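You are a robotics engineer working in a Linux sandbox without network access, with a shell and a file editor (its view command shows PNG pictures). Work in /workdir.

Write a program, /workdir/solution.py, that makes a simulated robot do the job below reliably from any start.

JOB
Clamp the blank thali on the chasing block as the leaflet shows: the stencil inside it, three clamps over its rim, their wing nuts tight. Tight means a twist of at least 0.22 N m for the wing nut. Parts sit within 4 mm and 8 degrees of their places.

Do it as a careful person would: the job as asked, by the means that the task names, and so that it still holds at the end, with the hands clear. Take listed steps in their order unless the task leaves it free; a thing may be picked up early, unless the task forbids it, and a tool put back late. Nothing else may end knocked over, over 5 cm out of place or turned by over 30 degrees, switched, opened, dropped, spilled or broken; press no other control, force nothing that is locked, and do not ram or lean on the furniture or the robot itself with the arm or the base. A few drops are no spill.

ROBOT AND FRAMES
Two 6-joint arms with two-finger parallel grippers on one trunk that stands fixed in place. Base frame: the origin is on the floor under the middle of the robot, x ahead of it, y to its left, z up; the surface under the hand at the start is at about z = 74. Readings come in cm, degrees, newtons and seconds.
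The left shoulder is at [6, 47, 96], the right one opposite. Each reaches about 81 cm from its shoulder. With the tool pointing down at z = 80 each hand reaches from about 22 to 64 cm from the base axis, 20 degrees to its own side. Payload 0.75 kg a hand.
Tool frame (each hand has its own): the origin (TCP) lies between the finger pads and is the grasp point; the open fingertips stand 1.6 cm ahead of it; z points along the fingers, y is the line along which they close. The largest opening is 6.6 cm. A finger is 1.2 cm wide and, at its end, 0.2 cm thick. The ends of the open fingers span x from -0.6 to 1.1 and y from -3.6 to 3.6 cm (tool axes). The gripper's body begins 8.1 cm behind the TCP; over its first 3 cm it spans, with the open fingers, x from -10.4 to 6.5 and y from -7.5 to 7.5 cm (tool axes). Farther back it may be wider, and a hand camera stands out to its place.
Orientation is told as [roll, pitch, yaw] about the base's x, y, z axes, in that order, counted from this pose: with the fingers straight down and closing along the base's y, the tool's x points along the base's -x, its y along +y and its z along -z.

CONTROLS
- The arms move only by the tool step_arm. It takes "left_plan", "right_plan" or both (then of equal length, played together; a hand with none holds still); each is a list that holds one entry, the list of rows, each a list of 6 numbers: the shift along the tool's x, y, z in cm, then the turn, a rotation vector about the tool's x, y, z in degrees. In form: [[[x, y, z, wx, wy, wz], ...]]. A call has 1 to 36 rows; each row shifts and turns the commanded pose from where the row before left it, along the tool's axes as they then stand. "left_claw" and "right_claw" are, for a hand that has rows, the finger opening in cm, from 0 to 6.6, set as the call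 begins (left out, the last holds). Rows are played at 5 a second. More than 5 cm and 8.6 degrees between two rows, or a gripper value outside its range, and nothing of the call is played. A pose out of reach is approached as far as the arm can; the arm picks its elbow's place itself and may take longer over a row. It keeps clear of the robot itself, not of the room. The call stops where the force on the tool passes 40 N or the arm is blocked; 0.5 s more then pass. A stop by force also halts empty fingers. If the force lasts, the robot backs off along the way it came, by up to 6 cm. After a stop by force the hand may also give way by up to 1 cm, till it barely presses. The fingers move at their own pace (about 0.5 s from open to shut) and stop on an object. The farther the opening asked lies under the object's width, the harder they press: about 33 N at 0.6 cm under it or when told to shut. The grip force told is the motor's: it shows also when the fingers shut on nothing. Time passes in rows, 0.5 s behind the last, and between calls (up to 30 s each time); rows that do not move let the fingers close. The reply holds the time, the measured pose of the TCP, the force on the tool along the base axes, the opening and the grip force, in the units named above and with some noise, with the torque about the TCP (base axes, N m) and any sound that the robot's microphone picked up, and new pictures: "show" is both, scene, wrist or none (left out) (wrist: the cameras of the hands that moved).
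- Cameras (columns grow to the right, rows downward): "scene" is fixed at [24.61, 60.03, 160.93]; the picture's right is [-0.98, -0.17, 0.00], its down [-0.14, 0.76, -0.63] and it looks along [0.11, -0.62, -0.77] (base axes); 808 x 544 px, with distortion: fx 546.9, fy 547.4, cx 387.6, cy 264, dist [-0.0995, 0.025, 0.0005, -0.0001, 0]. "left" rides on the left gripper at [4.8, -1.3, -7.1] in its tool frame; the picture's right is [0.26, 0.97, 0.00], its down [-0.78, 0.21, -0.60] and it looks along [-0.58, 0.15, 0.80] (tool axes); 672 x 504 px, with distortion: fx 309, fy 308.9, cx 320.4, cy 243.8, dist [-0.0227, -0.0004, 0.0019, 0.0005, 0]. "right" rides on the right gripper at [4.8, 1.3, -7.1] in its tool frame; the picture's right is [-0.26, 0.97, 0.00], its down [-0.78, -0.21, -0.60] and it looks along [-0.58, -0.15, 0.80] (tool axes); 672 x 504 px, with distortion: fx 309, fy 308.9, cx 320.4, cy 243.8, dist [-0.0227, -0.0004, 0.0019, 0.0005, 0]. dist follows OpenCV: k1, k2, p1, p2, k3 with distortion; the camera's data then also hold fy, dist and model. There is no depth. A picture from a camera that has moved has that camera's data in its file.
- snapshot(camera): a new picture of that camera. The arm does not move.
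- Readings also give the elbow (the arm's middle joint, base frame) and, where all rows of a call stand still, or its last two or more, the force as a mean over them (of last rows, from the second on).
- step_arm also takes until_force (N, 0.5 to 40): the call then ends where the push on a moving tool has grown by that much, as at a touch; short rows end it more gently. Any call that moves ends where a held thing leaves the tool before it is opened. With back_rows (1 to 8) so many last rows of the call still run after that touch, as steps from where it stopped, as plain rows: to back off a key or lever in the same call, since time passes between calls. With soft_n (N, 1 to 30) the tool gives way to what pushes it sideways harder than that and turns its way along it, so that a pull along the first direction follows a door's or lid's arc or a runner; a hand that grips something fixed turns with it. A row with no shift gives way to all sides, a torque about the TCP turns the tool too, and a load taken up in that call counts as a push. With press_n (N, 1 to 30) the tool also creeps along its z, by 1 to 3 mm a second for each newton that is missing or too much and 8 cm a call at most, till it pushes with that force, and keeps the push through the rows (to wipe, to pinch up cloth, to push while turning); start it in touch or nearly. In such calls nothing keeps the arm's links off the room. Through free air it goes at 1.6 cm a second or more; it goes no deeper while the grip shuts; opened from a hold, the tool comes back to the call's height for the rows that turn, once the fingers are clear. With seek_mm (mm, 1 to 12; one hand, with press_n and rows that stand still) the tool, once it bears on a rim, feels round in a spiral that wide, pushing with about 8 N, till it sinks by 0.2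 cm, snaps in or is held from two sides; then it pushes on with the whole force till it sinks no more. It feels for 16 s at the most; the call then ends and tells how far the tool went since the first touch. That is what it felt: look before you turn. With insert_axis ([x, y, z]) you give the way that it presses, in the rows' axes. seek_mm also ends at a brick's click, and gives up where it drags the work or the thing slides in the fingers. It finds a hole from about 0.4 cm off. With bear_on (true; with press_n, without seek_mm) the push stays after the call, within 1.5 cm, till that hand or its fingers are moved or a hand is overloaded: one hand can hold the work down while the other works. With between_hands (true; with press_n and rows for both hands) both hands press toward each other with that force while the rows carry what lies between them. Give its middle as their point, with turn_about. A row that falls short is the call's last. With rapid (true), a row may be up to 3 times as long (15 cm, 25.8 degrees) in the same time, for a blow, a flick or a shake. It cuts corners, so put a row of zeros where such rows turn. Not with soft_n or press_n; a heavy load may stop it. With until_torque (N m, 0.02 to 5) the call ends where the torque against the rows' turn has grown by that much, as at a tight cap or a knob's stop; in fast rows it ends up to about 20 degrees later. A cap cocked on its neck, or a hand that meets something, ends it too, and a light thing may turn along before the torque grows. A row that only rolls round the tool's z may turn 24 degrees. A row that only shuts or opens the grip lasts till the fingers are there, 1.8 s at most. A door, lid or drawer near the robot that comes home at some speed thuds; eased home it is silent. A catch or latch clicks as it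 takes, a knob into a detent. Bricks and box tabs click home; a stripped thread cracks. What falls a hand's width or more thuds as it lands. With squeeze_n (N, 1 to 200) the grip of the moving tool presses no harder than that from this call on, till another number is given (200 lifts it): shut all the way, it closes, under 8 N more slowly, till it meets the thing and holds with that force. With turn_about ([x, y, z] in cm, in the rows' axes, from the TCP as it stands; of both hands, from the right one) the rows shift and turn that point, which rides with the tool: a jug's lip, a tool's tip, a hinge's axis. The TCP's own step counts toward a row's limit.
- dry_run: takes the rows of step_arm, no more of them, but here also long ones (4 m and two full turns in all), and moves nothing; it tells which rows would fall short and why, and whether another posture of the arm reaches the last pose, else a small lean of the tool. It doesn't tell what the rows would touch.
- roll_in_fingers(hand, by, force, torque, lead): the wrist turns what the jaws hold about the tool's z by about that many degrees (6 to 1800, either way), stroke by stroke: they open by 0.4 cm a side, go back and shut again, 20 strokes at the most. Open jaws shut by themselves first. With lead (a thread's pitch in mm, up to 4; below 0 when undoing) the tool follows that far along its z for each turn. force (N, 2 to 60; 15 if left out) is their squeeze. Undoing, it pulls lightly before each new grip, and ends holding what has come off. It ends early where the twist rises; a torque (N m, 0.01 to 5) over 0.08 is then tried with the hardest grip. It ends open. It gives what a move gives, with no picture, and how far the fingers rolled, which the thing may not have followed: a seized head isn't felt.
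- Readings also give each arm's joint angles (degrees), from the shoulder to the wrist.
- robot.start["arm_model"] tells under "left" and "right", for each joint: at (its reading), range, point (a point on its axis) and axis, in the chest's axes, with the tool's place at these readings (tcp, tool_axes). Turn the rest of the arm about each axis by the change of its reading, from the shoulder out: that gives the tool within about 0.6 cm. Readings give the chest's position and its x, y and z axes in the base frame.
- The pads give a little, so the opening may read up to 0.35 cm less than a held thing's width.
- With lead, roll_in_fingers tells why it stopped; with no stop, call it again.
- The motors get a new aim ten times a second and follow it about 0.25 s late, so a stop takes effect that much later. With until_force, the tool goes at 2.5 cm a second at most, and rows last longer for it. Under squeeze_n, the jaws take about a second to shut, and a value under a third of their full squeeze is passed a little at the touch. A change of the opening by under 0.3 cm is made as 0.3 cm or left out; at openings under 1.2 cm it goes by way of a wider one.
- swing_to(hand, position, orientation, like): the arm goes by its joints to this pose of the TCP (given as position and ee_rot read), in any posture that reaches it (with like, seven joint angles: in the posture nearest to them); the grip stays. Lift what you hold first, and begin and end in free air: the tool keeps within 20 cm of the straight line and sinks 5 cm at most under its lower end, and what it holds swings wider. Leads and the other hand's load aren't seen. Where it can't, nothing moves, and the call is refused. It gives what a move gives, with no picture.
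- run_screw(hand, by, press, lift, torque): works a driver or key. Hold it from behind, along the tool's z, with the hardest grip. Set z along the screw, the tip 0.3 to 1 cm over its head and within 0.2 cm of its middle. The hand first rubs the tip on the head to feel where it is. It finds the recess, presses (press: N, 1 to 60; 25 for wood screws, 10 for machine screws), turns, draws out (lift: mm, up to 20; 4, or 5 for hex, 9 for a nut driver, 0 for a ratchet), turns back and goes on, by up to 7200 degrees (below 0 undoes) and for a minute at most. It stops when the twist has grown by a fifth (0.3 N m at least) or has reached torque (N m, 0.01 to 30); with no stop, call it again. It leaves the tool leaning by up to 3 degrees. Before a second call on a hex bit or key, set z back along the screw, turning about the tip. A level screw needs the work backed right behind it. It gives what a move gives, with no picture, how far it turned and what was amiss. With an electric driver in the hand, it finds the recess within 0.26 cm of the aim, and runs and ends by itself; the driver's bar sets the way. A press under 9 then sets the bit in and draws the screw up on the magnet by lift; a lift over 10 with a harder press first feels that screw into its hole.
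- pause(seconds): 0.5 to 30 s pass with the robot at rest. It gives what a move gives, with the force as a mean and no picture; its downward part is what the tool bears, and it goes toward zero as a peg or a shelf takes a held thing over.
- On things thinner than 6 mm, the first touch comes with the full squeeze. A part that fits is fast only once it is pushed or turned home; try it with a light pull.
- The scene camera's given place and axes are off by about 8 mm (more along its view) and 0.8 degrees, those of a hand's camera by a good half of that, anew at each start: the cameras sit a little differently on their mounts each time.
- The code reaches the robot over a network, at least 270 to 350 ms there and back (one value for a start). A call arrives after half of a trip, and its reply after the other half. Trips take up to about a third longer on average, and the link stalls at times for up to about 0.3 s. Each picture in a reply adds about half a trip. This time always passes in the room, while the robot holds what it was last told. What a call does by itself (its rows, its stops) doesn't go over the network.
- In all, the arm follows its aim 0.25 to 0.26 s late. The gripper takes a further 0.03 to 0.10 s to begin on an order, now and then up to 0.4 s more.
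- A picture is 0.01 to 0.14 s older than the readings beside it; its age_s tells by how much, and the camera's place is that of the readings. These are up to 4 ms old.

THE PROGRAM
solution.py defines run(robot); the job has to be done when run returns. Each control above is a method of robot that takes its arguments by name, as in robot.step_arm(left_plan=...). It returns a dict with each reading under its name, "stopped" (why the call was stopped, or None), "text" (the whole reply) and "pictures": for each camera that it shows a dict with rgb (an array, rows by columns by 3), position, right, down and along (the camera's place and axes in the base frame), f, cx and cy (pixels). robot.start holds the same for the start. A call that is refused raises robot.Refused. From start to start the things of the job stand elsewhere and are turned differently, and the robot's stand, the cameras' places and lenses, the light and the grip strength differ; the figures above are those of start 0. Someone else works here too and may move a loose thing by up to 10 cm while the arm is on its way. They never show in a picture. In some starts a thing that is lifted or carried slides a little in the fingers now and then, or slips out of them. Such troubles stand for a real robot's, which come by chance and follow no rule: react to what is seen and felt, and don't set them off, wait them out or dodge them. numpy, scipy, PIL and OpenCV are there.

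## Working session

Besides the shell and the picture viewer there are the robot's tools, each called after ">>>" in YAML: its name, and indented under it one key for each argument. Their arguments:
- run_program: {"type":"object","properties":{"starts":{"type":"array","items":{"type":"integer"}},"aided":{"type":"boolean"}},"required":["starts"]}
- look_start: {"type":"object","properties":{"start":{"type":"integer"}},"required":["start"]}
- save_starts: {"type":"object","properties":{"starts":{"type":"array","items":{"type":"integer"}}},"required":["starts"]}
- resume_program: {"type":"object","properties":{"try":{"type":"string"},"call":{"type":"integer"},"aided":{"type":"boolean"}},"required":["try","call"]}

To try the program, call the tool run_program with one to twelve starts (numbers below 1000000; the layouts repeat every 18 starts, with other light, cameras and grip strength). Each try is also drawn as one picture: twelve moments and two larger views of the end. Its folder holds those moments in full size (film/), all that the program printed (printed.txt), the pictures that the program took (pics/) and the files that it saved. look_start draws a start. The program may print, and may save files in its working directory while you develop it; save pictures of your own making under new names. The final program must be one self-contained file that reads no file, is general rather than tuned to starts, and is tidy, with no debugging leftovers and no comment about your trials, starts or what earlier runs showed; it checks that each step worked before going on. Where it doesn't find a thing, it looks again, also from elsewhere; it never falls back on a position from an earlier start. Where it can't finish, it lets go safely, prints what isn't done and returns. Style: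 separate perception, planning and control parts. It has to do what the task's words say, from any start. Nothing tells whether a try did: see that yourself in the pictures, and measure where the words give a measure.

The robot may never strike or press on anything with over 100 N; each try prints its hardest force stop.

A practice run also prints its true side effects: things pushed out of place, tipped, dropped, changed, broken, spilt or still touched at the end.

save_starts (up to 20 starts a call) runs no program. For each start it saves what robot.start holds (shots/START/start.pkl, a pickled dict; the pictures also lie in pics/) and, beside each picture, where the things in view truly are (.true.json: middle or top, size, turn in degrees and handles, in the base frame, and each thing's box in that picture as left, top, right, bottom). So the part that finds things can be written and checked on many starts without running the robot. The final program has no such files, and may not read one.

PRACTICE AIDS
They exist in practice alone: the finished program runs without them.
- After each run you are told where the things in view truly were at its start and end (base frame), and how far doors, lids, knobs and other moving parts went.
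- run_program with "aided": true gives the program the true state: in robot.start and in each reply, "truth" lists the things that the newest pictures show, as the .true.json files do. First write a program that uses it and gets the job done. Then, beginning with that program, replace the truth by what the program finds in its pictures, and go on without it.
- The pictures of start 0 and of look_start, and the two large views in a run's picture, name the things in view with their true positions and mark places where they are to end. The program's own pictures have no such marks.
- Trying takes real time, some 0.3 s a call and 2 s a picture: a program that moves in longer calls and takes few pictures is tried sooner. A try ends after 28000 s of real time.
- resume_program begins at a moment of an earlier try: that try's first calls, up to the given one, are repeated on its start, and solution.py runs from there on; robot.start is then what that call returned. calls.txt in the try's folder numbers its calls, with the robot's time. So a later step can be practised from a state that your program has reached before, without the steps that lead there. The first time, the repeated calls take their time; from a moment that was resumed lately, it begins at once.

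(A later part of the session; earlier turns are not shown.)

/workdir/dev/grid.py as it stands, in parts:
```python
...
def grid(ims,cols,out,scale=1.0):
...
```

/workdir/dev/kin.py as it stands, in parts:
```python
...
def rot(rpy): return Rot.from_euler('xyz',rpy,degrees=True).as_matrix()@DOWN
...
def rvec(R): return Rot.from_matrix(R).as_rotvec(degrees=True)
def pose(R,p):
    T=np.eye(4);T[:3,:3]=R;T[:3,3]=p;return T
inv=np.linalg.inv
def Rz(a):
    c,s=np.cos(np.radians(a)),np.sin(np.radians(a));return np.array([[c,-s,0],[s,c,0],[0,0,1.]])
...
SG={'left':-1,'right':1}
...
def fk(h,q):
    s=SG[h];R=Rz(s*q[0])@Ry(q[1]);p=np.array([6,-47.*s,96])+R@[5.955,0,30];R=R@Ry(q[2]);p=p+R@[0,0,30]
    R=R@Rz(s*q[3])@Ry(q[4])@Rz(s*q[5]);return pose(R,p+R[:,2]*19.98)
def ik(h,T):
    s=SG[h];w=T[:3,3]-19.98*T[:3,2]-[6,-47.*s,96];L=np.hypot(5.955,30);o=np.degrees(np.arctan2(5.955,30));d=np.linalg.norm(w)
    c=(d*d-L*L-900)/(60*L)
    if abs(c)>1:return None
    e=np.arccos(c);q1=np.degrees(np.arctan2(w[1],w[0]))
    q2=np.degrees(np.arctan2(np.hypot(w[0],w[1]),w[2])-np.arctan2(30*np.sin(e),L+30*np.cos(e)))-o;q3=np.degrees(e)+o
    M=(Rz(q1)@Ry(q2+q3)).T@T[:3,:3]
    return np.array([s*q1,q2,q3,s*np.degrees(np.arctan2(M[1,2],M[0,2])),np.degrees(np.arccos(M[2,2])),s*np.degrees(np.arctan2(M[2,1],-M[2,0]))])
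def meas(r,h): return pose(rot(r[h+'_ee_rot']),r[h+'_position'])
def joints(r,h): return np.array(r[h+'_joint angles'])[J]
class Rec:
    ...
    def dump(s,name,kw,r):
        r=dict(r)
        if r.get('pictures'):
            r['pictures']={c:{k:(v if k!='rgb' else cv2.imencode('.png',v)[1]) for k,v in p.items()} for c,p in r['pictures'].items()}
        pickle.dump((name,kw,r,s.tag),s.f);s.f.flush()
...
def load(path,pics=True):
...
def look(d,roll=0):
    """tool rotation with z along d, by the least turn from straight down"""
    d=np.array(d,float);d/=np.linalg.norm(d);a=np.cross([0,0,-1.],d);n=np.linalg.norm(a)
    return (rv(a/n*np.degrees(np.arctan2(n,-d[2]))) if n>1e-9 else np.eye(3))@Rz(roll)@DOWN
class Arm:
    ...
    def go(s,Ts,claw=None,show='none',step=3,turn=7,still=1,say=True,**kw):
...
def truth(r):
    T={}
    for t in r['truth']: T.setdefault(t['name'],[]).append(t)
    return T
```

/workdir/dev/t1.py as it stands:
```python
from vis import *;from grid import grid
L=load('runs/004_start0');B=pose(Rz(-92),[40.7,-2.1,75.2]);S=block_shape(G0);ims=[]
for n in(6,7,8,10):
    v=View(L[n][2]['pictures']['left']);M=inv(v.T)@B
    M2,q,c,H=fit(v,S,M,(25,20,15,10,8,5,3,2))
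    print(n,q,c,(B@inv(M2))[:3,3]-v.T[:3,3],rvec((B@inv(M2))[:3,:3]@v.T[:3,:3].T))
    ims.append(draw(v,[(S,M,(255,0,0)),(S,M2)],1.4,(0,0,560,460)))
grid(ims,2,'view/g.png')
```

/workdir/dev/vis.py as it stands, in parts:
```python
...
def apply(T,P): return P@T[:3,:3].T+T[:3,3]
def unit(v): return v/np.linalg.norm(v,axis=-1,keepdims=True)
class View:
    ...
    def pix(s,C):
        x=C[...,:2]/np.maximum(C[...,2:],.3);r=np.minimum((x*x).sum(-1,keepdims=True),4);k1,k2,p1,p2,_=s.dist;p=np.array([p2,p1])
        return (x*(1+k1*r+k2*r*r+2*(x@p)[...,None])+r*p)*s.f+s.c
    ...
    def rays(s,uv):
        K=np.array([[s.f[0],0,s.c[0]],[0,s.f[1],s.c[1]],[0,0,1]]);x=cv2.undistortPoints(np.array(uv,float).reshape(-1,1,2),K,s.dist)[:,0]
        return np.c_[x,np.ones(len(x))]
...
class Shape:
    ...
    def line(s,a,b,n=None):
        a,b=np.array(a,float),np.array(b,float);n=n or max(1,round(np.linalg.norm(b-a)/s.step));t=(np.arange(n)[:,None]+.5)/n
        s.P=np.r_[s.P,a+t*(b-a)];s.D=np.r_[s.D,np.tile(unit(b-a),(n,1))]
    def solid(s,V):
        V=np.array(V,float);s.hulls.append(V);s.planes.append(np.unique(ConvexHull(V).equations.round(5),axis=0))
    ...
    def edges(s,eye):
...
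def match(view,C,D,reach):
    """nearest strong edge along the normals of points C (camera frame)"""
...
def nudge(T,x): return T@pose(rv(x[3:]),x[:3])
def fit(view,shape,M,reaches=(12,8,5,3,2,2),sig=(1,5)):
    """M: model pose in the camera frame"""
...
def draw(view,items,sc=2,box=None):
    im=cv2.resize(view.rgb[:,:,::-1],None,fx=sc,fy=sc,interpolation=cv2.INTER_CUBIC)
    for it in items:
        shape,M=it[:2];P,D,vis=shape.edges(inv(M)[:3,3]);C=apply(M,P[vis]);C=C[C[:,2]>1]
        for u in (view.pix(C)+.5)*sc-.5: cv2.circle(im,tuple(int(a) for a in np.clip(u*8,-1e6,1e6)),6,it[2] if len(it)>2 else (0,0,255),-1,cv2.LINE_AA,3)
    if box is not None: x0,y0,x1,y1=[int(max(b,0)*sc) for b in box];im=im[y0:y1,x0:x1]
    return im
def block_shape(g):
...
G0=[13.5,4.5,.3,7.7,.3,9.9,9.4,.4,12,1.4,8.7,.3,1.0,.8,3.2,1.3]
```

View /workdir/view/g.png

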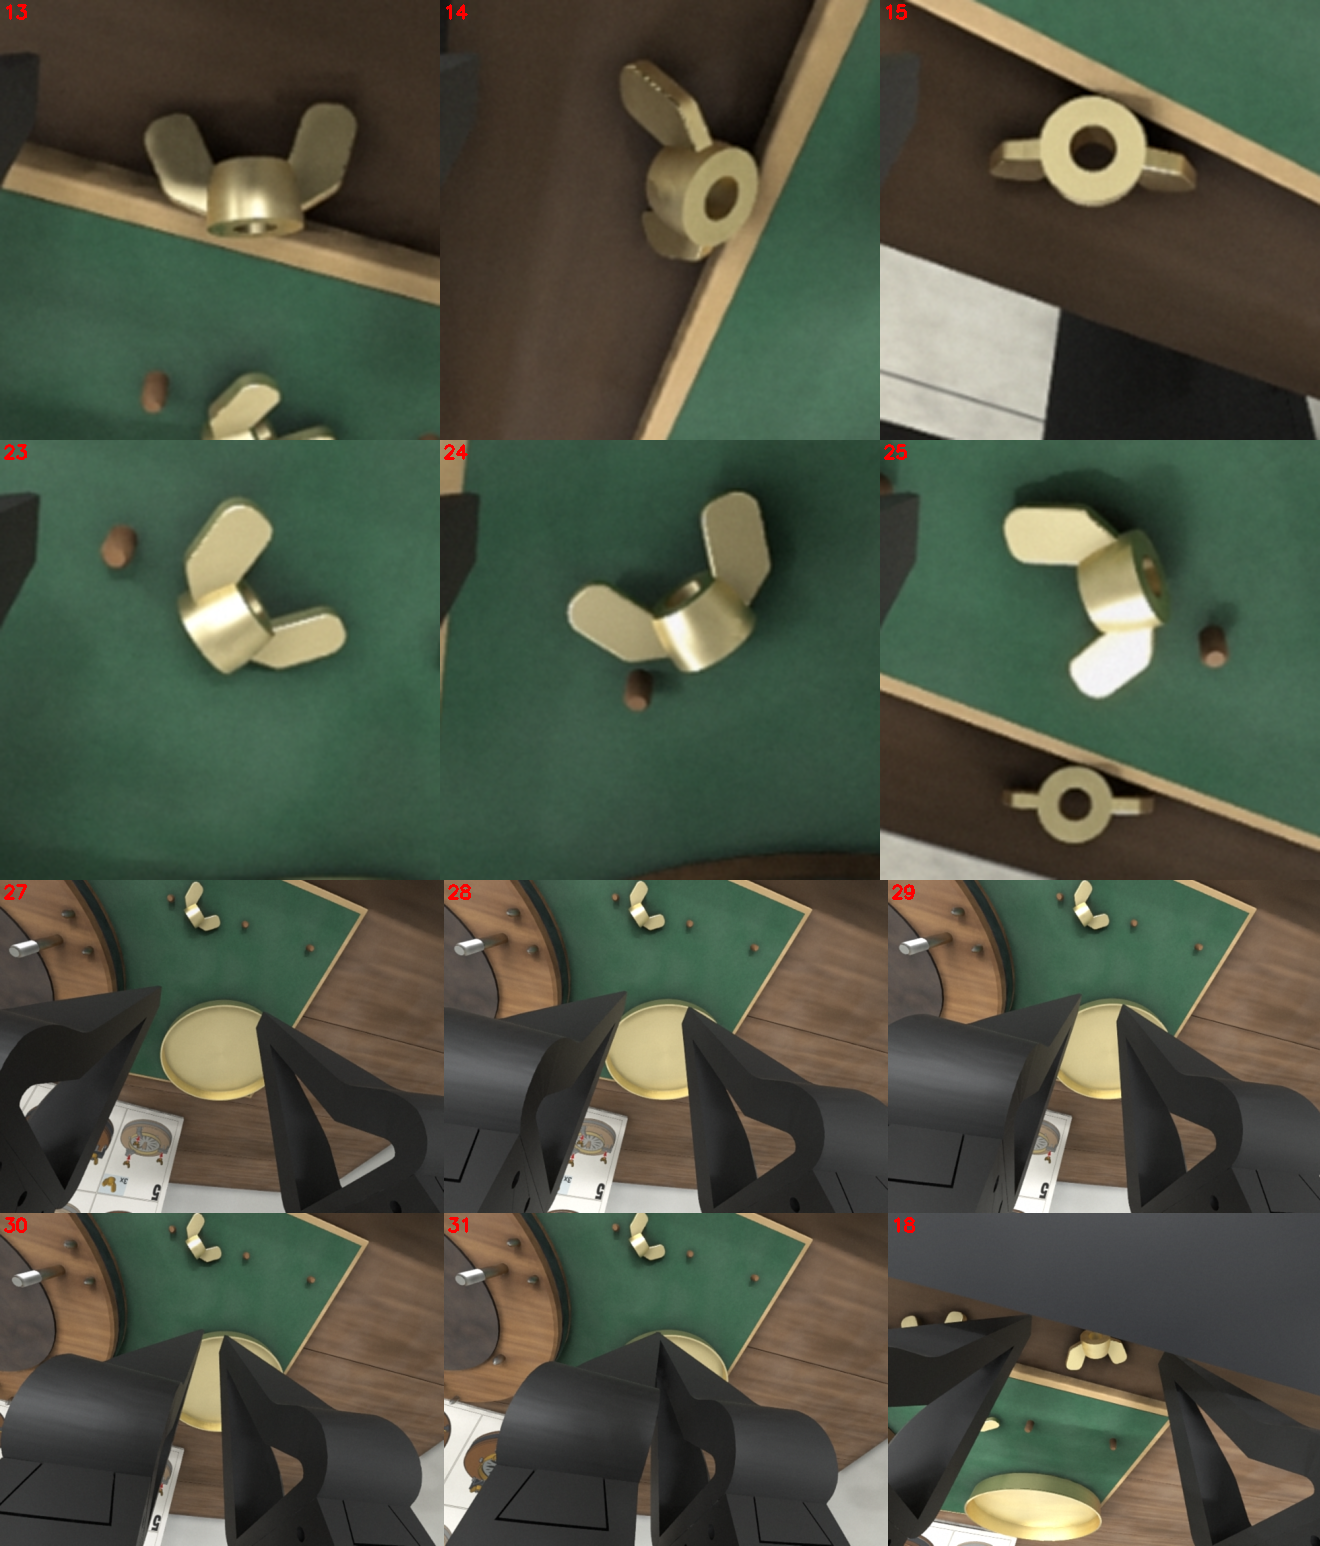

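```bash
cd /workdir; rm view/g.png; python3 dev/t1.py
```

```text
6 0.39569589281359746 535 [ 1.58 -0.41  0.88] [1.2  3.6  1.05]
7 0.4258485296253555 324 [ 0.5  -0.77  0.06] [2.54 0.54 0.78]
8 0.4606545362428503 538 [ 0.37 -0.44  0.28] [0.49 0.92 1.3 ]
10 0.42672169972069224 535 [ 0.23 -0.11 -0.09] [-0.63  1.13  1.19]
```

View /workdir/view/g.png

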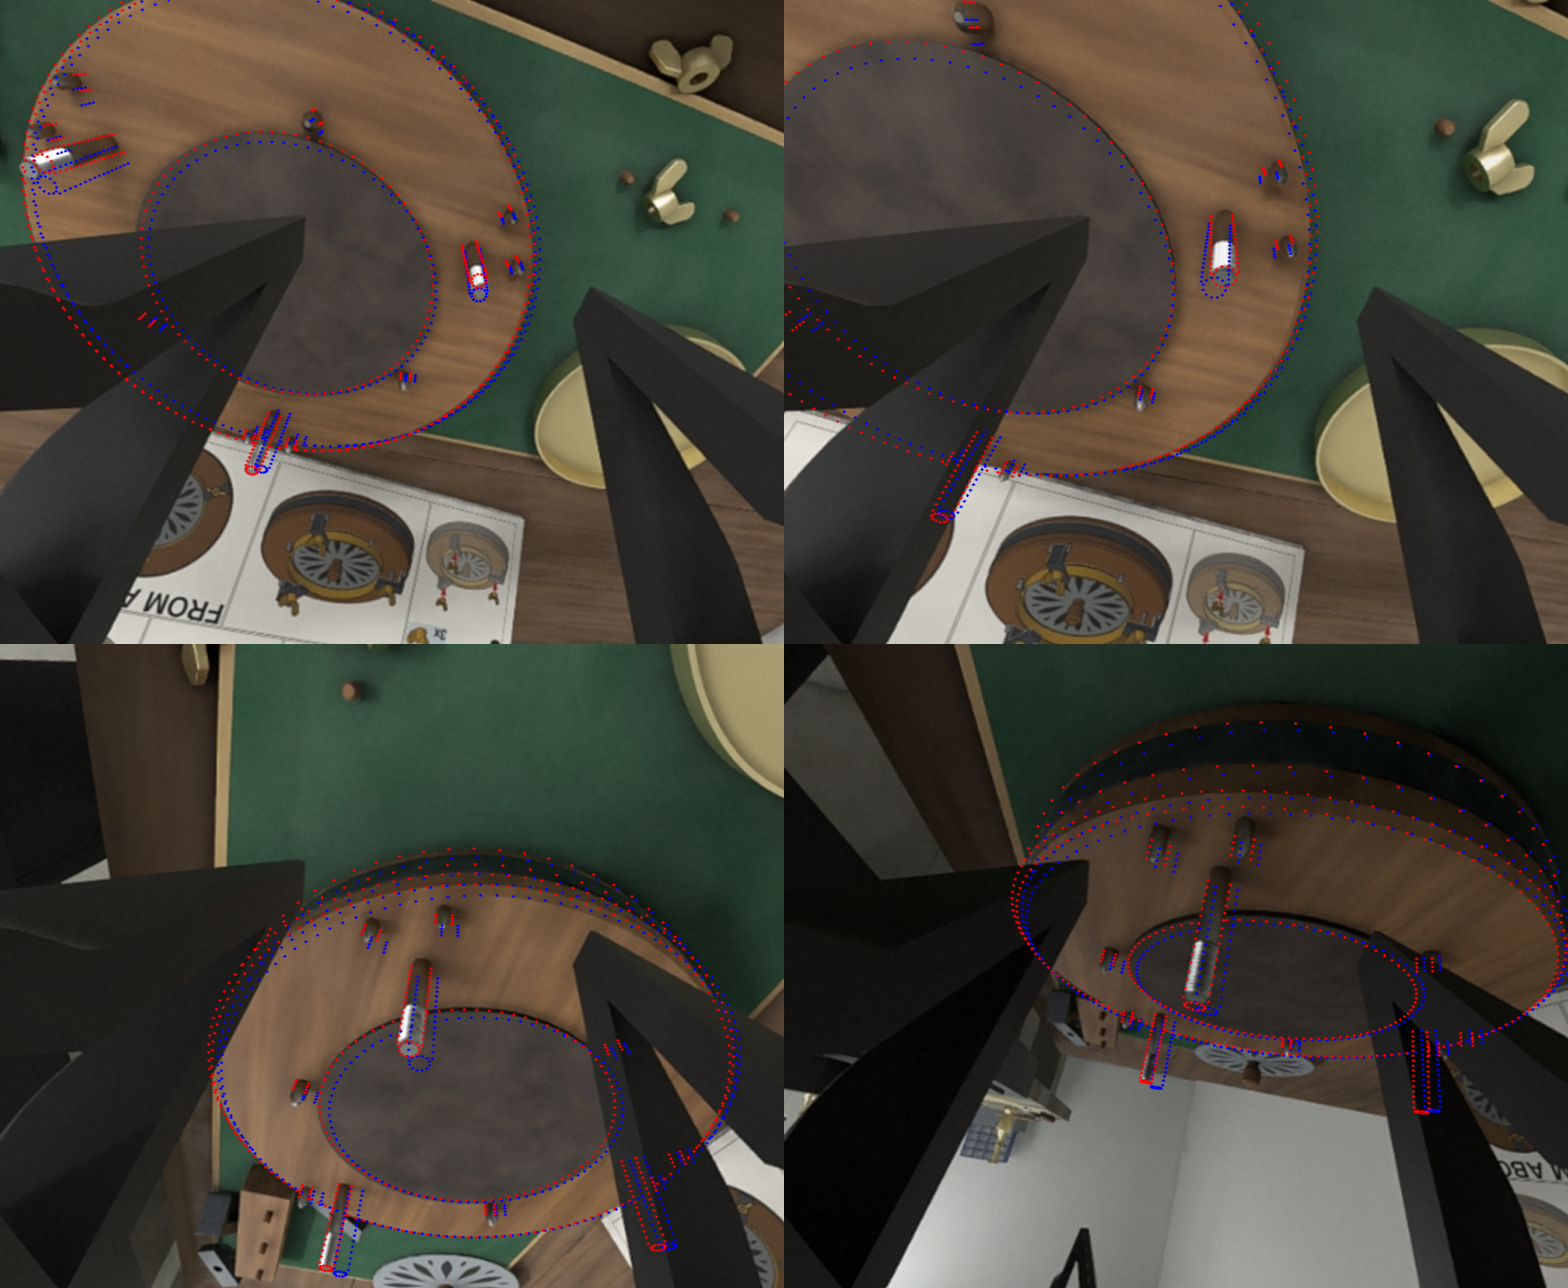

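```bash
cd /workdir; cat >> dev/kin.py <<'E'
LO=np.array([-170,-100,22,-170,15,-170.]);HI=np.array([170,66,172,170,120,170.])
def okq(q): return q is not None and (q>LO).all() and (q<HI).all()
CAMP={'left':np.array([4.8,-1.3,-7.1]),'right':np.array([4.8,1.3,-7.1])}
CAMA={'left':np.array([-.58,.15,.8]),'right':np.array([-.58,-.15,.8])}
HAND=np.array([[x,y,z] for x in(-10.4,6.5) for y in(-3,3) for z in(-8.1,-14)]+[[0,7.5,-8],[0,-7.5,-8],[0,3.6,1.6],[0,-3.6,1.6]])
def jpath(h,q0,q1,n=None):
    n=n or int(np.abs(q1-q0).max()/12)+1
    return [fk(h,q0+(q1-q0)*(i+1)/n) for i in range(n)]
E
cat > solution.py <<'E'
import sys;sys.path.insert(0,'/workdir/dev')
from kin import *
def run(robot):
    robot=Rec(robot);T=truth(robot.start)
    A={h:Arm(robot,h) for h in SG}
    b=np.array(T['chasing block'][0]['centre']);rng=np.random.default_rng(int(b[0]*10))
    park={h:pose(rot([0,0,0]),[32,-40*SG[h],102]) for h in SG}
    for h in SG:A[h].go(park[h],say=False)
    def safe(X):
        P=HAND@X[:3,:3].T+X[:3,3]
        return P[:,2].min()>87.5 and P[:,0].min()>17 and (P[:,0]-(P[:,2]-87)*.5).max()<b[0]+14
    for h in SG:
        a=A[h];n=0
        while n<14:
            az=rng.uniform(0,2*np.pi);t=np.radians(rng.uniform(0,50))
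            R=look([np.sin(t)*np.cos(az),np.sin(t)*np.sin(az),-np.cos(t)],rng.uniform(-180,180))
            d=CAMA[h]+[.3,0,.15];d/=np.linalg.norm(d)
            X=pose(R,b+np.r_[rng.uniform(-4,4,2),0]-R@(CAMP[h]+d*rng.uniform(19,30)))
            q=ik(h,X)
            if not okq(q):continue
            P=jpath(h,ik(h,a.cmd),q)
            if not all(safe(x) for x in P):continue
            a.go(P,show='wrist',say=False,step=4,turn=8.4);n+=1
        X=a.cmd.copy();X[2,3]+=2
        a.go(jpath(h,ik(h,a.cmd),ik(h,park[h])),say=False)
        X=pose(rot([0,-60,0]),[50,-35*SG[h],108]);a.go(X,say=False)
        for g in(6.6,5,3.5,2,1,0): a.go(X,claw=g,show='wrist',still=3,say=False)
        a.go(park[h],claw=6.6,say=False)
E
```

```text
(no output)
```

>>> run_program:
  starts: [0,2,6,13]
  aided: true

```text
start 0: the program ran to its end; ended at 183 s after 51 calls; force stops 0; side effects: none; picture: runs/005_start0/film.png
truly, at the start (base frame, cm): chasing block middle [40.7, -2.1, 79.9], turned -92.0 degrees; blank brass thali middle [47.6, 25.2, 76.2], turned -2.0 degrees; leaf stencil middle [49.0, -35.6, 76.9], turned 60.0 degrees; step clamp middle [36.0, -20.3, 75.8], turned 1.0 degrees; step clamp middle [25.7, -26.1, 75.8], turned 95.0 degrees; step clamp middle [25.6, -36.9, 75.1], turned -55.0 degrees; wing nut middle [24.5, 15.9, 75.0], turned -69.0 degrees; wing nut middle [23.0, 26.3, 74.8], turned -70.0 degrees; wing nut middle [31.1, 18.2, 76.0], turned -132.0 degrees; chasing set board middle [40.2, -2.0, 76.2], turned -92.0 degrees
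truly, at the end (base frame, cm): chasing block middle [40.7, -2.1, 79.9], turned -92.0 degrees; blank brass thali middle [47.6, 25.2, 76.2], turned -2.0 degrees; leaf stencil middle [49.0, -35.6, 76.9], turned 60.0 degrees; step clamp middle [36.0, -20.3, 75.8], turned 1.0 degrees; step clamp middle [25.7, -26.1, 75.8], turned 95.0 degrees; step clamp middle [25.6, -36.9, 75.1], turned -55.0 degrees; wing nut middle [23.0, 26.3, 74.8], turned -70.0 degrees

start 2: the program ran to its end; ended at 191 s after 51 calls; force stops 0; side effects: none; picture: runs/005_start2/film.png
truly, at the start (base frame, cm): chasing block middle [52.1, -5.4, 79.9], turned -90.0 degrees; blank brass thali middle [56.1, 20.1, 76.2], turned -90.0 degrees; leaf stencil middle [57.4, -30.4, 76.9], turned -90.0 degrees; step clamp middle [36.7, -23.6, 75.1], turned -173.0 degrees; step clamp middle [35.8, -40.4, 75.1], turned -116.0 degrees; step clamp middle [45.9, -42.5, 75.2], turned 72.0 degrees; wing nut middle [35.5, 27.9, 75.0], turned 177.0 degrees; wing nut middle [34.7, 19.2, 74.9], turned 10.0 degrees; wing nut middle [40.3, 20.1, 75.9], turned 88.0 degrees; chasing set board middle [51.6, -5.4, 76.2], turned -90.0 degrees
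truly, at the end (base frame, cm): chasing block middle [52.1, -5.4, 79.9], turned -90.0 degrees; blank brass thali middle [56.1, 20.1, 76.2], turned -90.0 degrees; leaf stencil middle [57.4, -30.4, 76.9], turned -90.0 degrees; step clamp middle [36.7, -23.6, 75.1], turned -173.0 degrees; step clamp middle [35.8, -40.4, 75.1], turned -116.0 degrees; step clamp middle [45.9, -42.5, 75.2], turned 72.0 degrees; wing nut middle [35.5, 27.9, 75.0], turned 177.0 degrees; wing nut middle [34.7, 19.2, 74.9], turned 10.0 degrees; wing nut middle [40.3, 20.1, 75.9], turned 88.0 degrees

start 6: the program ran to its end; ended at 177 s after 52 calls; force stops 0; side effects: none; picture: runs/005_start6/film.png
truly, at the start (base frame, cm): chasing block middle [47.1, -0.4, 79.9], turned -90.0 degrees; blank brass thali middle [51.5, 27.2, 76.2], turned 2.0 degrees; leaf stencil middle [52.0, -33.7, 76.9], turned 96.0 degrees; step clamp middle [30.3, 4.4, 75.0], turned 121.0 degrees; step clamp middle [32.0, -36.3, 74.8], turned -38.0 degrees; step clamp middle [31.6, -22.2, 75.1], turned -125.0 degrees; wing nut middle [35.9, 37.8, 74.7], turned 171.0 degrees; wing nut middle [29.9, 13.2, 74.9], turned -25.0 degrees; wing nut middle [29.9, -8.0, 74.9], turned 111.0 degrees; chasing set board middle [46.6, -0.4, 76.2], turned -90.0 degrees
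truly, at the end (base frame, cm): chasing block middle [47.1, -0.4, 79.9], turned -90.0 degrees; blank brass thali middle [51.5, 27.2, 76.2], turned 2.0 degrees; leaf stencil middle [52.0, -33.7, 76.9], turned 96.0 degrees; step clamp middle [30.3, 4.4, 75.0], turned 121.0 degrees; step clamp middle [32.0, -36.3, 74.8], turned -38.0 degrees; step clamp middle [31.6, -22.2, 75.1], turned -125.0 degrees; wing nut middle [35.9, 37.8, 74.7], turned 171.0 degrees; wing nut middle [29.9, 13.2, 74.9], turned -25.0 degrees; wing nut middle [29.9, -8.0, 74.9], turned 111.0 degrees

start 13: the program ran to its end; ended at 197 s after 53 calls; force stops 0; side effects: none; picture: runs/005_start13/film.png
truly, at the start (base frame, cm): chasing block middle [37.4, -3.9, 79.9], turned 179.0 degrees; blank brass thali middle [44.6, 32.0, 76.2], turned 18.0 degrees; leaf stencil middle [46.7, -28.6, 76.9], turned -90.0 degrees; step clamp middle [26.8, -21.1, 76.3], turned -164.0 degrees; step clamp middle [25.8, -33.0, 75.2], turned 41.0 degrees; step clamp middle [30.2, -40.7, 75.2], turned 116.0 degrees; wing nut middle [26.9, 33.2, 75.0], turned -86.0 degrees; wing nut middle [24.3, 20.5, 75.1], turned -90.0 degrees; wing nut middle [30.8, 15.6, 75.9], turned -145.0 degrees; chasing set board middle [40.7, -3.7, 76.2], turned -90.0 degrees; chasing block leaflet middle [69.9, -5.7, 87.3], turned -91.0 degrees
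truly, at the end (base frame, cm): chasing block middle [37.4, -3.9, 79.9], turned 179.0 degrees; blank brass thali middle [44.6, 32.0, 76.2], turned 18.0 degrees; leaf stencil middle [46.7, -28.6, 76.9], turned -90.0 degrees; step clamp middle [26.8, -21.1, 76.3], turned -164.0 degrees; step clamp middle [25.8, -33.0, 75.2], turned 41.0 degrees; step clamp middle [30.2, -40.7, 75.2], turned 116.0 degrees; wing nut middle [26.9, 33.2, 75.0], turned -86.0 degrees; wing nut middle [24.3, 20.5, 75.1], turned -90.0 degrees; wing nut middle [30.8, 15.6, 75.9], turned -145.0 degrees
```

```bash
cd /workdir; rm -f view/g.png; cat > dev/t2.py <<'E'
from vis import *;from grid import grid
ims=[]
for s in(0,6):
  L=load(f'runs/005_start{s}')
  for h in SG:
    I=[e[2] for e in L[1:] if (e[2].get('pictures') or {}).get(h)][-6:]
    print(s,h,[r[h+'_finger_gap'] for r in I])
    if s==0 and h=='right':ims=[cv2.convertScaleAbs(r['pictures'][h]['rgb'][120:,:,::-1],alpha=2.2) for r in I]
grid(ims,2,'view/g.png')
E
python3 dev/t2.py
```

```text
0 left [6.6, 5.0, 3.5, 2.01, 0.99, 0.0]
0 right [6.6, 5.0, 3.5, 2.01, 0.99, 0.0]
6 left [6.59, 5.0, 3.51, 2.0, 1.0, 0.0]
6 right [6.59, 5.0, 3.51, 2.0, 1.0, 0.0]
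```

View /workdir/view/g.png

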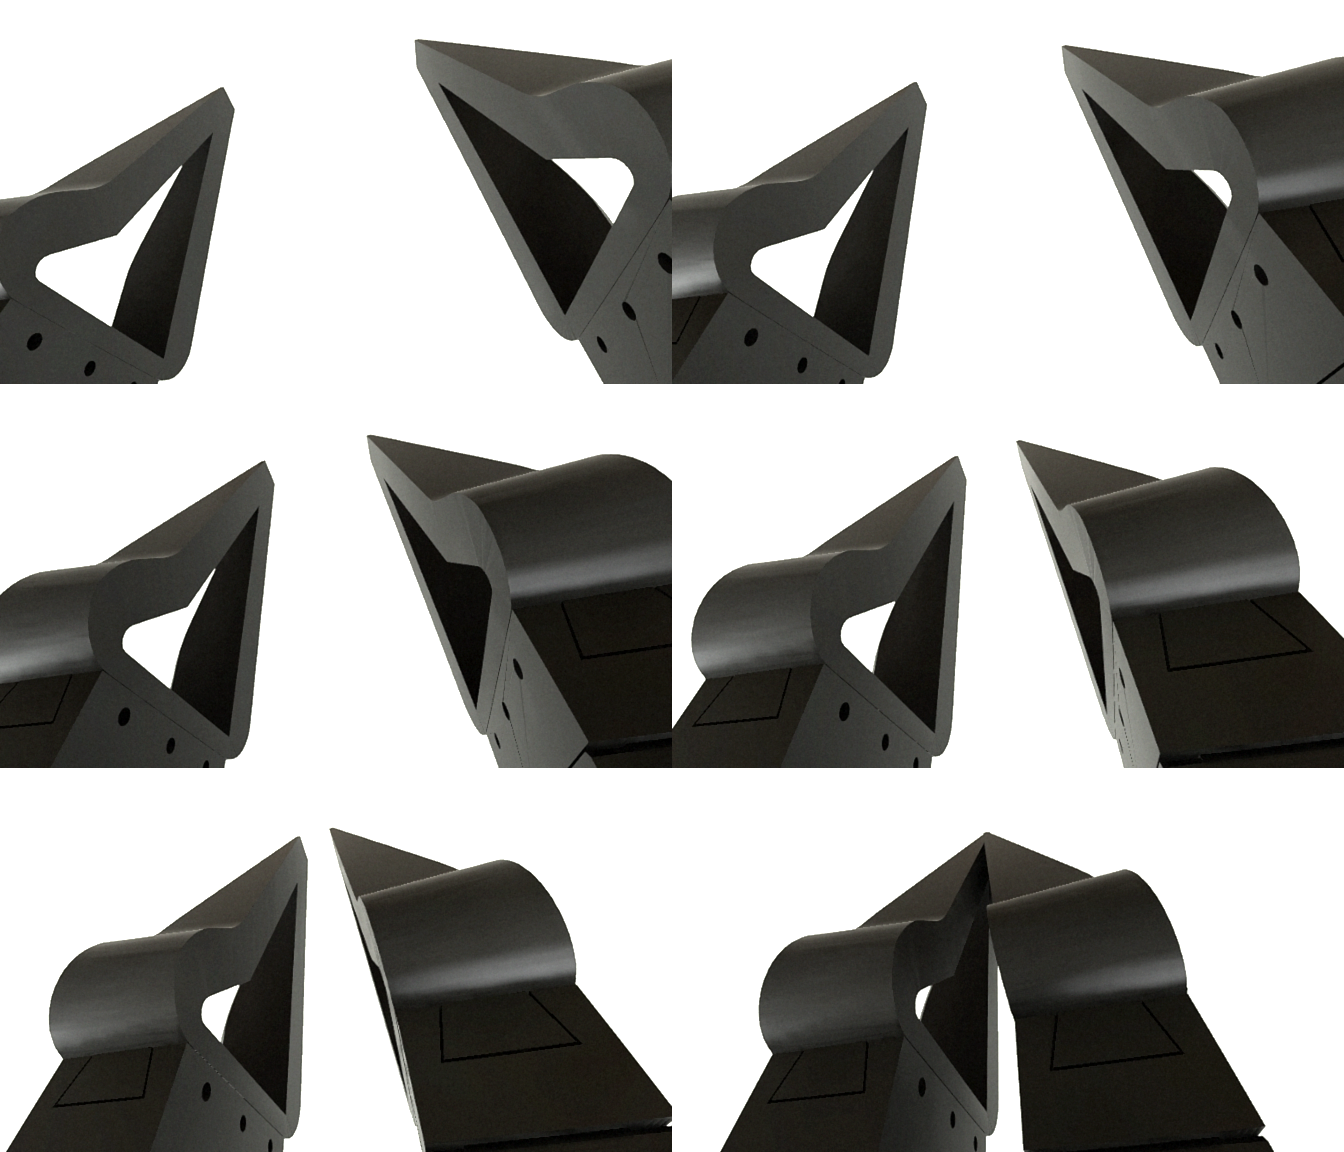

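```bash
cd /workdir; cat > dev/t3.py <<'E'
from vis import *
L=load('runs/005_start0');h='right'
I=[e[2] for e in L[1:] if (e[2].get('pictures') or {}).get(h)][-6:]
for s in range(6):
  d=pickle.load(open(f'shots/{s}/start.pkl','rb'))
  for hh in SG:
    v=View(d['pictures'][hh]);X=inv(meas(d,hh))@v.T
    if s<2:print(hh,X[:3].round(4).tolist())
v=View(I[0]['pictures'][h]);X=inv(meas(I[0],h))@v.T
def bp(uv,y):
    d=v.rays(uv)@X[:3,:3].T;return X[:3,3]+d*((y-X[1,3])/d[:,1])[:,None]
print(bp([(223,207),(234,229),(128,298),(100,305),(60,305),(20,320),(0,355),(5,410),(160,500),(190,480),(213,254),(117,355),(40,385),(164,477)],-3.3))
print(bp([(415,160),(417,186),(533,216),(585,202),(630,215),(660,250),(572,460),(550,440),(439,203)],3.3))
def tri(obs):
    A=[];b=[]
    for uv,dy in obs:
        d=unit(v.rays([uv])@X[:3,:3].T)[0];Q=np.eye(3)-np.outer(d,d);A.append(Q);b.append(Q@(X[:3,3]-[0,dy,0]))
    return np.linalg.lstsq(np.vstack(A),np.concatenate(b),rcond=None)[0]
print('tips',tri([((223,207),-3.3),((299,188.5),-.5)]),tri([((234,229),-3.3),((307,212),-.5)]),tri([((415,160),3.3),((330,180),.5)]))
print('knuckle',tri([((1216-672,467-384+120),1),((1126-672,869-768+120),0)]),tri([((1299-672,592-384+120),1),((1186-672,990-768+120),0)]),tri([((692,0),0),((692,0),0)]))
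print('knuckle L',tri([((706-672,678-384+120),-1),((774-672,1053-768+120),0)]),tri([((100,668-384+120),-1.75),((184,1044-768+120),-.5)]))
print('meet',tri([((1260-672,76+120),2.5),((1118-672+42,870-768+120),0)]),tri([((1145-672,480-384+120),1),((1093-672,875-768+120),0)]))
E
python3 dev/t3.py; cat > dev/t4.py <<'E'
from vis import *;from grid import grid
ims=[]
for s in (0,2,6,13):
    L=load(f'runs/005_start{s}');h='right'
    I=[e[2] for e in L[1:] if (e[2].get('pictures') or {}).get(h)][-6:]
    for r in (I[0],I[4]):
        im=r['pictures'][h]['rgb'][:,:,1]
        m=(im<.6*np.median(im[:140]));m[:140]=0
        out=[]
        for sl in (slice(0,318),slice(318,672)):
            mm=m[:,sl];ys,xs=np.nonzero(mm);xs=xs+sl.start;k=np.argmin(ys+.5*np.abs(xs-318));out.append((int(xs[k]),int(ys[k])))
        print(s,r[h+'_finger_gap'],out)
E
python3 dev/t4.py
```

```text
left [[0.2563, -0.7755, -0.577, 4.9152], [0.9666, 0.2067, 0.1515, -1.1913], [0.0018, -0.5966, 0.8026, -7.1494]]
right [[-0.2568, -0.7751, -0.5773, 4.7671], [0.9665, -0.2055, -0.154, 1.239], [0.0007, -0.5975, 0.8018, -7.0557]]
left [[0.256, -0.7755, -0.5771, 4.7199], [0.9667, 0.2049, 0.1535, -1.2736], [-0.0008, -0.5972, 0.8021, -7.1228]]
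right [[-0.2565, -0.7752, -0.5773, 4.8323], [0.9665, -0.2055, -0.1535, 1.2992], [0.0004, -0.5974, 0.802, -7.0524]]
[[ 0.61 -3.3   2.11]
 [-0.31 -3.3   2.09]
 [ 1.68 -3.3  -3.08]
 [ 2.05 -3.3  -3.58]
 [ 2.56 -3.3  -4.02]
 [ 2.82 -3.3  -4.52]
 [ 2.71 -3.3  -4.96]
 [ 2.23 -3.3  -5.39]
 [-1.12 -3.3  -5.44]
 [-1.86 -3.3  -4.93]
 [ 0.13 -3.3   0.12]
 [ 1.24 -3.3  -4.  ]
 [ 2.06 -3.3  -4.98]
 [-1.02 -3.3  -5.12]]
[[ 0.31  3.3   2.79]
 [-0.69  3.3   2.83]
 [ 2.24  3.3  -3.8 ]
 [ 2.87  3.3  -4.53]
 [ 3.02  3.3  -5.01]
 [ 2.92  3.3  -5.33]
 [-0.59  3.3  -5.54]
 [-0.98  3.3  -5.15]
 [ 0.1   3.3   0.25]]
tips [ 0.46 -0.15  2.42] [-0.47 -0.14  2.37] [ 0.47 -0.07  2.45]
knuckle [ 2.56  2.27 -4.  ] [ 1.9   2.42 -5.26] [ 4.18  4.57 -3.59]
knuckle L [ 2.01 -2.11 -5.35] [ 1.63 -0.84 -5.13]
meet [-0.43  4.39 -0.2 ] [ 1.06  2.32 -1.95]
0 6.6 [(223, 207), (415, 159)]
0 0.99 [(299, 188), (329, 180)]
2 6.6 [(229, 210), (433, 159)]
2 0.99 [(310, 190), (342, 181)]
6 6.59 [(213, 192), (423, 140)]
6 1.0 [(296, 171), (329, 162)]
13 6.59 [(214, 223), (404, 179)]
13 1.0 [(289, 206), (321, 198)]
```

```bash
cd /workdir; cat >> dev/vis.py <<'E'
def finger_shape(gap,g):
    w0,ku,kl,t0,kx,ky=g;s=Shape(.25);tip=1.6
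    for sg in(-1,1):
        P=lambda x,y,z:[x,sg*(gap/2+y),z]
        s.line(P(-w0,0,tip),P(w0,0,tip),6)
        s.line(P(-w0,0,tip),P(-w0-kl*6,0,tip-6),24)
        s.line(P(w0,t0,tip),P(w0+kx*3.2,t0+ky*3.2,tip-3.2),16)
        s.solid([P(-w0,0,tip),P(w0,0,tip),P(-w0,t0,tip),P(w0,t0,tip),P(-w0-kl*7.6,0,-6),P(w0+ku*7.6,0,-6),P(-w0-kx*7.6,t0+ky*7.6,-6),P(w0+kx*7.6,t0+ky*7.6,-6)])
    return s
F0=[.47,.22,.2,.08,.2,.45]
def bundle(groups,make,g,free,reaches,sig=(1,3),verbose=True):
    """groups: list of [M, [(view,arg)]]; make(g,arg)->Shape"""
    g=np.array(g,float);M0=[G[0] for G in groups]
    for reach in reaches:
        n=len(free);N=n+6*len(groups);obs=[];cache={}
        def shp(i,arg):
            if (i,arg) not in cache:
                gg=g.copy()
                if i>=0:gg[free[i]]+=1e-3
                cache[i,arg]=make(gg,arg)
            return cache[i,arg]
        for k,(M,vs) in enumerate(groups):
            for view,arg in vs:
                eye=inv(M)[:3,3];P,D,vis=shp(-1,arg).edges(eye)
                u,nn,off,w,ok=match(view,apply(M,P),D@M[:3,:3].T,reach);ok&=vis
                Jm=np.zeros((ok.sum(),N))
                for i in range(n):Jm[:,i]=((view.pix(apply(M,shp(i,arg).edges(eye)[0]))-u)*nn).sum(1)[ok]*1e3
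                for i,e in enumerate(np.eye(6)):Jm[:,n+6*k+i]=((view.pix(apply(nudge(M,e*.01),P))-u)*nn).sum(1)[ok]*100
                obs.append((Jm,off[ok],w[ok]))
        Jm,off,w=[np.concatenate(a) for a in zip(*obs)]
        W=np.r_[np.full(n,4.),np.tile(1/np.repeat(sig,3)**2.,len(groups))]
        x0=np.concatenate([np.zeros(n)]+[np.r_[(inv(a)@G[0])[:3,3],rvec((inv(a)@G[0])[:3,:3])] for a,G in zip(M0,groups)]);x=np.zeros(N)
        for s in(1,.6,.35,.25):
            ww=w/(1+((off-Jm@x)/max(.6,s*reach))**2)**2
            x=np.linalg.solve((Jm.T*ww)@Jm+np.diag(W),(Jm.T*ww)@off-W*x0)
        g[free]+=x[:n]
        for k,G in enumerate(groups):G[0]=nudge(G[0],x[n+6*k:n+6*k+6])
        if verbose:print(reach,g.round(3).tolist(),round((w*np.exp(-.5*(off-Jm@x)**2)).mean(),3),round(np.median(np.abs(off-Jm@x)[w>.5]),3))
    return g
def camtool(h):
    s=SG[h];return pose(Rot.from_matrix(np.array([[-.2565*s,-.7753,-.5772],[.9666,-.2055*s,-.1535*s],[0,-.5972,.8021]])).as_matrix(),CAMP[h])
E
cat > dev/t3.py <<'E'
from vis import *;from grid import grid
groups=[];keys=[]
for s in (0,2,6,13):
  L=load(f'runs/005_start{s}')
  for h in SG:
    I=[e[2] for e in L[1:] if (e[2].get('pictures') or {}).get(h)][-6:-1]
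    groups.append([inv(camtool(h)),[(View(r['pictures'][h]),r[h+'_finger_gap']) for r in I]]);keys.append((s,h))
bundle(groups,lambda g,a:finger_shape(a,g),F0,[],(40,30,30,20,20,12),sig=(1,.05),verbose=False)
g=bundle(groups,lambda g,a:finger_shape(a,g),F0,list(range(6)),(12,8,8,5,3,3,2,2),sig=(1,1))
for k,G in zip(keys,groups):
    E=inv(G[0]);print(k,E[:3,3]-CAMP[k[1]],rvec(E[:3,:3]@camtool(k[1])[:3,:3].T))
pickle.dump({k:inv(G[0]) for k,G in zip(keys,groups)},open('dev/camcal.pkl','wb'))
G=groups[2];grid([draw(v,[(finger_shape(a,g),G[0])],1.3,(80,120,600,504)) for v,a in G[1][::4]],2,'view/g.png')
E
rm -f view/g.png; python3 dev/t3.py
```

```text
12 [0.484, 0.22, 0.142, 0.135, 0.22, 0.39] 0.667 0.41
8 [0.482, 0.22, 0.147, 0.148, 0.221, 0.386] 0.661 0.366
8 [0.481, 0.22, 0.148, 0.149, 0.221, 0.385] 0.659 0.363
5 [0.483, 0.22, 0.149, 0.153, 0.219, 0.39] 0.662 0.28
3 [0.485, 0.22, 0.149, 0.157, 0.217, 0.392] 0.663 0.217
3 [0.484, 0.22, 0.15, 0.158, 0.217, 0.392] 0.666 0.21
2 [0.485, 0.22, 0.151, 0.157, 0.216, 0.393] 0.665 0.182
2 [0.485, 0.22, 0.151, 0.157, 0.216, 0.394] 0.665 0.181
(0, 'left') [-0.29  0.32 -0.21] [ 1.01 -0.09  0.65]
(0, 'right') [-0.   -0.19 -0.83] [-1.27  0.3  -0.6 ]
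(2, 'left') [-0.52  0.36  0.15] [1.33 0.24 0.57]
(2, 'right') [-0.08 -0.55 -0.26] [-1.21  0.07 -0.26]
(6, 'left') [-0.48  0.49  0.16] [ 0.73 -0.1   0.23]
(6, 'right') [-0.74 -0.31 -0.22] [-0.95 -0.28 -0.63]
(13, 'left') [-0.46  0.57 -0.15] [ 0.51 -0.71  0.18]
(13, 'right') [ 0.46  0.44 -0.66] [-0.57  0.5  -0.47]
```

View /workdir/view/g.png

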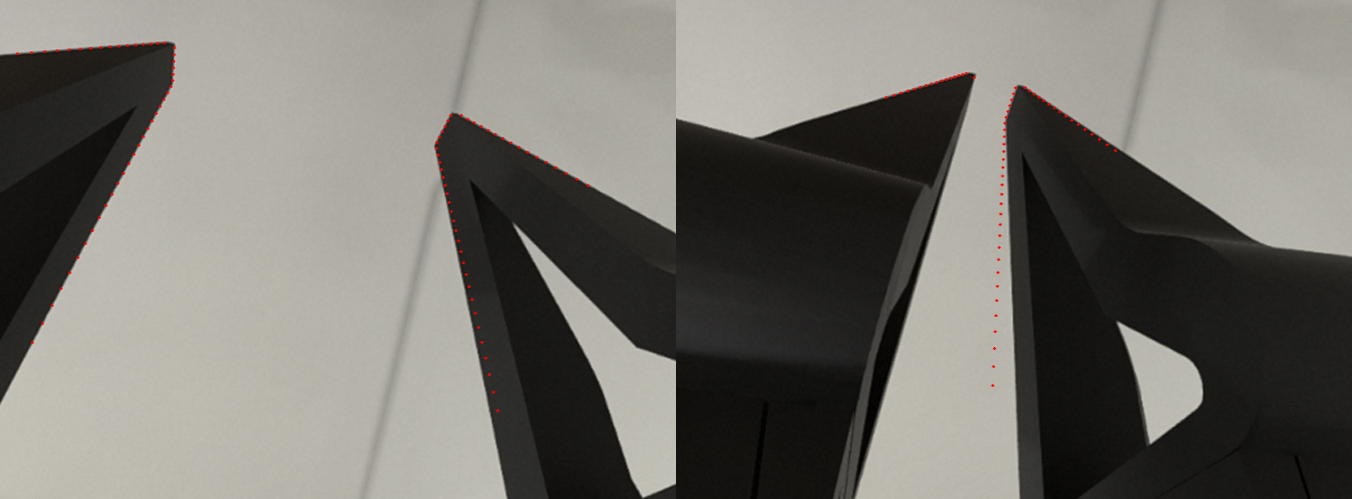

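```bash
cd /workdir; python3 - <<'E'
s=open('dev/vis.py').read()
s=s.replace("w0,ku,kl,t0,kx,ky=g;s=Shape(.25);tip=1.6","w0,ku,kl,t0,kx,ky,sp,y0=g;s=Shape(.25);tip=1.6")
s=s.replace("P=lambda x,y,z:[x,sg*(gap/2+y),z]","P=lambda x,y,z:[x+.25,sg*(gap/2+y+y0+sp*(tip-z)),z]")
s=s.replace("F0=[.47,.22,.2,.08,.2,.45]","F0=[.485,.22,.19,.12,.216,.37,.03,0]")
open('dev/vis.py','w').write(s)
E
sed -i 's/list(range(6))/list(range(8))/; s/(12,8,8,5,3,3,2,2)/(12,12,8,8,5,5,3,3,2,2)/' dev/t3.py; python3 dev/t3.py | tail -10
cat > dev/t5.py <<'E'
from vis import *;from grid import grid
cal=pickle.load(open('dev/camcal.pkl','rb'))
def fmask(v,X,gap,grow=9):
    m=np.zeros(v.rgb.shape[:2],np.uint8);Mi=inv(X)
    for sg in(-1,1):
        P=lambda x,y,z:[x+.25,sg*(gap/2+y),z]
        a=[P(x*.49,y,1.6) for x in(-1,1) for y in(0,.15)]+[P(x*2,y,-5.6) for x in(-1,1) for y in(.2,3)]
        b=[P(2+1.1*np.cos(t),y,-5+1.1*np.sin(t)) for t in np.arange(8)*np.pi/4 for y in(.2,2.7)]+[P(-1.9,y,-6) for y in(.2,3)]+[P(1.3,y,-8) for y in(.2,2.7)]
        for V in(a,b):cv2.fillConvexPoly(m,cv2.convexHull(v.pix(apply(Mi,np.array(V))).round().astype(np.int32)),1)
    return cv2.dilate(m,np.ones((grow,grow),np.uint8))
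if __name__=='__main__':
  groups=[];keys=[];S=block_shape(G0)
  for s in (0,2,6,13):
    L=load(f'runs/005_start{s}');t=truth(L[0][2])['chasing block'][0];B=pose(Rz(t['yaw']),t['centre'][:2]+[75.2])
    for h in SG:
        for r in [e[2] for e in L[1:] if (e[2].get('pictures') or {}).get(h)][:-6]:
            v=View(r['pictures'][h]);v.hidden=fmask(v,cal[s,h],6.6);M=inv(meas(r,h)@cal[s,h])@B
            best=max([fit(v,S,M,rs,sig=(1,3)) for rs in((25,20,15,10,8,5,3,2),(12,10,8,5,3,2))],key=lambda a:a[1])
            groups.append([best[0],[(v,0)]]);keys.append((s,h,meas(r,h),joints(r,h),B,np.array(r[h+'_ft_force'])))
  sub=groups[::3]
  g=bundle(sub,lambda g,a:block_shape(g),G0,[2,3,4,5,6,7,8,9,10,11,14,15],(8,6,5,4,3,2,2))
  S=block_shape(g);out=[]
  for G,k in zip(groups,keys):
    v=G[1][0][0];M,q,n,H=max([fit(v,S,G[0],rs) for rs in((15,10,8,5,3,2,2),(5,3,2,2))],key=lambda a:a[1]);G[0]=M;out.append(k+(M,q,n,H))
  pickle.dump(out,open('dev/blockobs.pkl','wb'));print(np.array([o[7] for o in out]))
  grid([draw(G[1][0][0],[(S,G[0])],1.1) for G in groups[3::28]],2,'view/g.png')
E
rm -f view/g.png; time python3 dev/t5.py
```

```text
2 [0.484, 0.22, 0.364, 0.195, 0.2, 0.342, 0.101, -0.003] 0.972 0.093
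2 [0.484, 0.22, 0.364, 0.196, 0.2, 0.342, 0.101, -0.003] 0.972 0.092
(0, 'left') [-0.05  0.06 -0.18] [-0.26 -0.02  0.  ]
(0, 'right') [ 0.24  0.01 -0.78] [-0.36  0.31 -0.18]
(2, 'left') [-0.32  0.07  0.17] [-0.12  0.48 -0.16]
(2, 'right') [ 0.23 -0.4  -0.23] [-0.49 -0.26  0.08]
(6, 'left') [-0.25  0.27  0.19] [-0.35 -0.05 -0.3 ]
(6, 'right') [-0.56 -0.01 -0.18] [0.56 0.1  0.05]
(13, 'left') [-0.2   0.39 -0.13] [-0.37 -0.73 -0.24]
(13, 'right') [ 0.77  0.53 -0.57] [-0.13  0.14 -0.4 ]
8 [13.5, 4.5, 0.007, 7.99, 0.522, 10.268, 9.634, 0.387, 12.473, 1.4, 8.934, 0.287, 1.0, 0.8, 3.193, 0.688] 0.787 0.249
6 [13.5, 4.5, 0.0, 7.996, 0.532, 10.281, 9.676, 0.388, 12.489, 1.398, 8.942, 0.295, 1.0, 0.8, 3.285, 0.449] 0.839 0.196
5 [13.5, 4.5, -0.0, 7.996, 0.536, 10.283, 9.684, 0.388, 12.49, 1.397, 8.952, 0.298, 1.0, 0.8, 3.283, 0.431] 0.854 0.183
4 [13.5, 4.5, -0.0, 7.995, 0.539, 10.283, 9.685, 0.388, 12.489, 1.398, 8.966, 0.298, 1.0, 0.8, 3.282, 0.43] 0.862 0.175
3 [13.5, 4.5, 0.0, 7.995, 0.542, 10.283, 9.685, 0.387, 12.488, 1.399, 8.983, 0.296, 1.0, 0.8, 3.281, 0.431] 0.87 0.167
2 [13.5, 4.5, 0.0, 7.993, 0.546, 10.284, 9.686, 0.388, 12.487, 1.399, 8.997, 0.293, 1.0, 0.8, 3.281, 0.429] 0.874 0.157
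2 [13.5, 4.5, 0.0, 7.993, 0.547, 10.284, 9.685, 0.388, 12.487, 1.399, 9.003, 0.291, 1.0, 0.8, 3.281, 0.428] 0.874 0.157
[0.84 0.89 0.81 0.86 0.85 0.84 0.87 0.83 0.82 0.83 0.86 0.94 0.86 0.92 0.9  0.86 0.81 0.81 0.93 0.89 0.88 0.88 0.83 0.79 0.85 0.88 0.9  0.89 0.8  0.81 0.78 0.8  0.82
 0.77 0.64 0.75 0.82 0.78 0.81 0.92 0.82 0.8  0.92 0.83 0.84 0.89 0.68 0.83 0.87 0.78 0.87 0.86 0.89 0.83 0.88 0.88 0.9  0.88 0.82 0.88 0.89 0.87 0.8  0.9  0.81 0.87
 0.91 0.85 0.83 0.87 0.76 0.85 0.9  0.86 0.84 0.83 0.89 0.88 0.85 0.84 0.83 0.87 0.81 0.77 0.91 0.92 0.85 0.91 0.83 0.79 0.9  0.87 0.84 0.91 0.88 0.85 0.88 0.88 0.9
 0.92 0.86 0.9  0.91 0.82 0.81 0.91 0.89 0.87 0.91 0.9  0.89 0.89]
real	0m27.268s
user	0m28.332s
sys	0m0.676s
```

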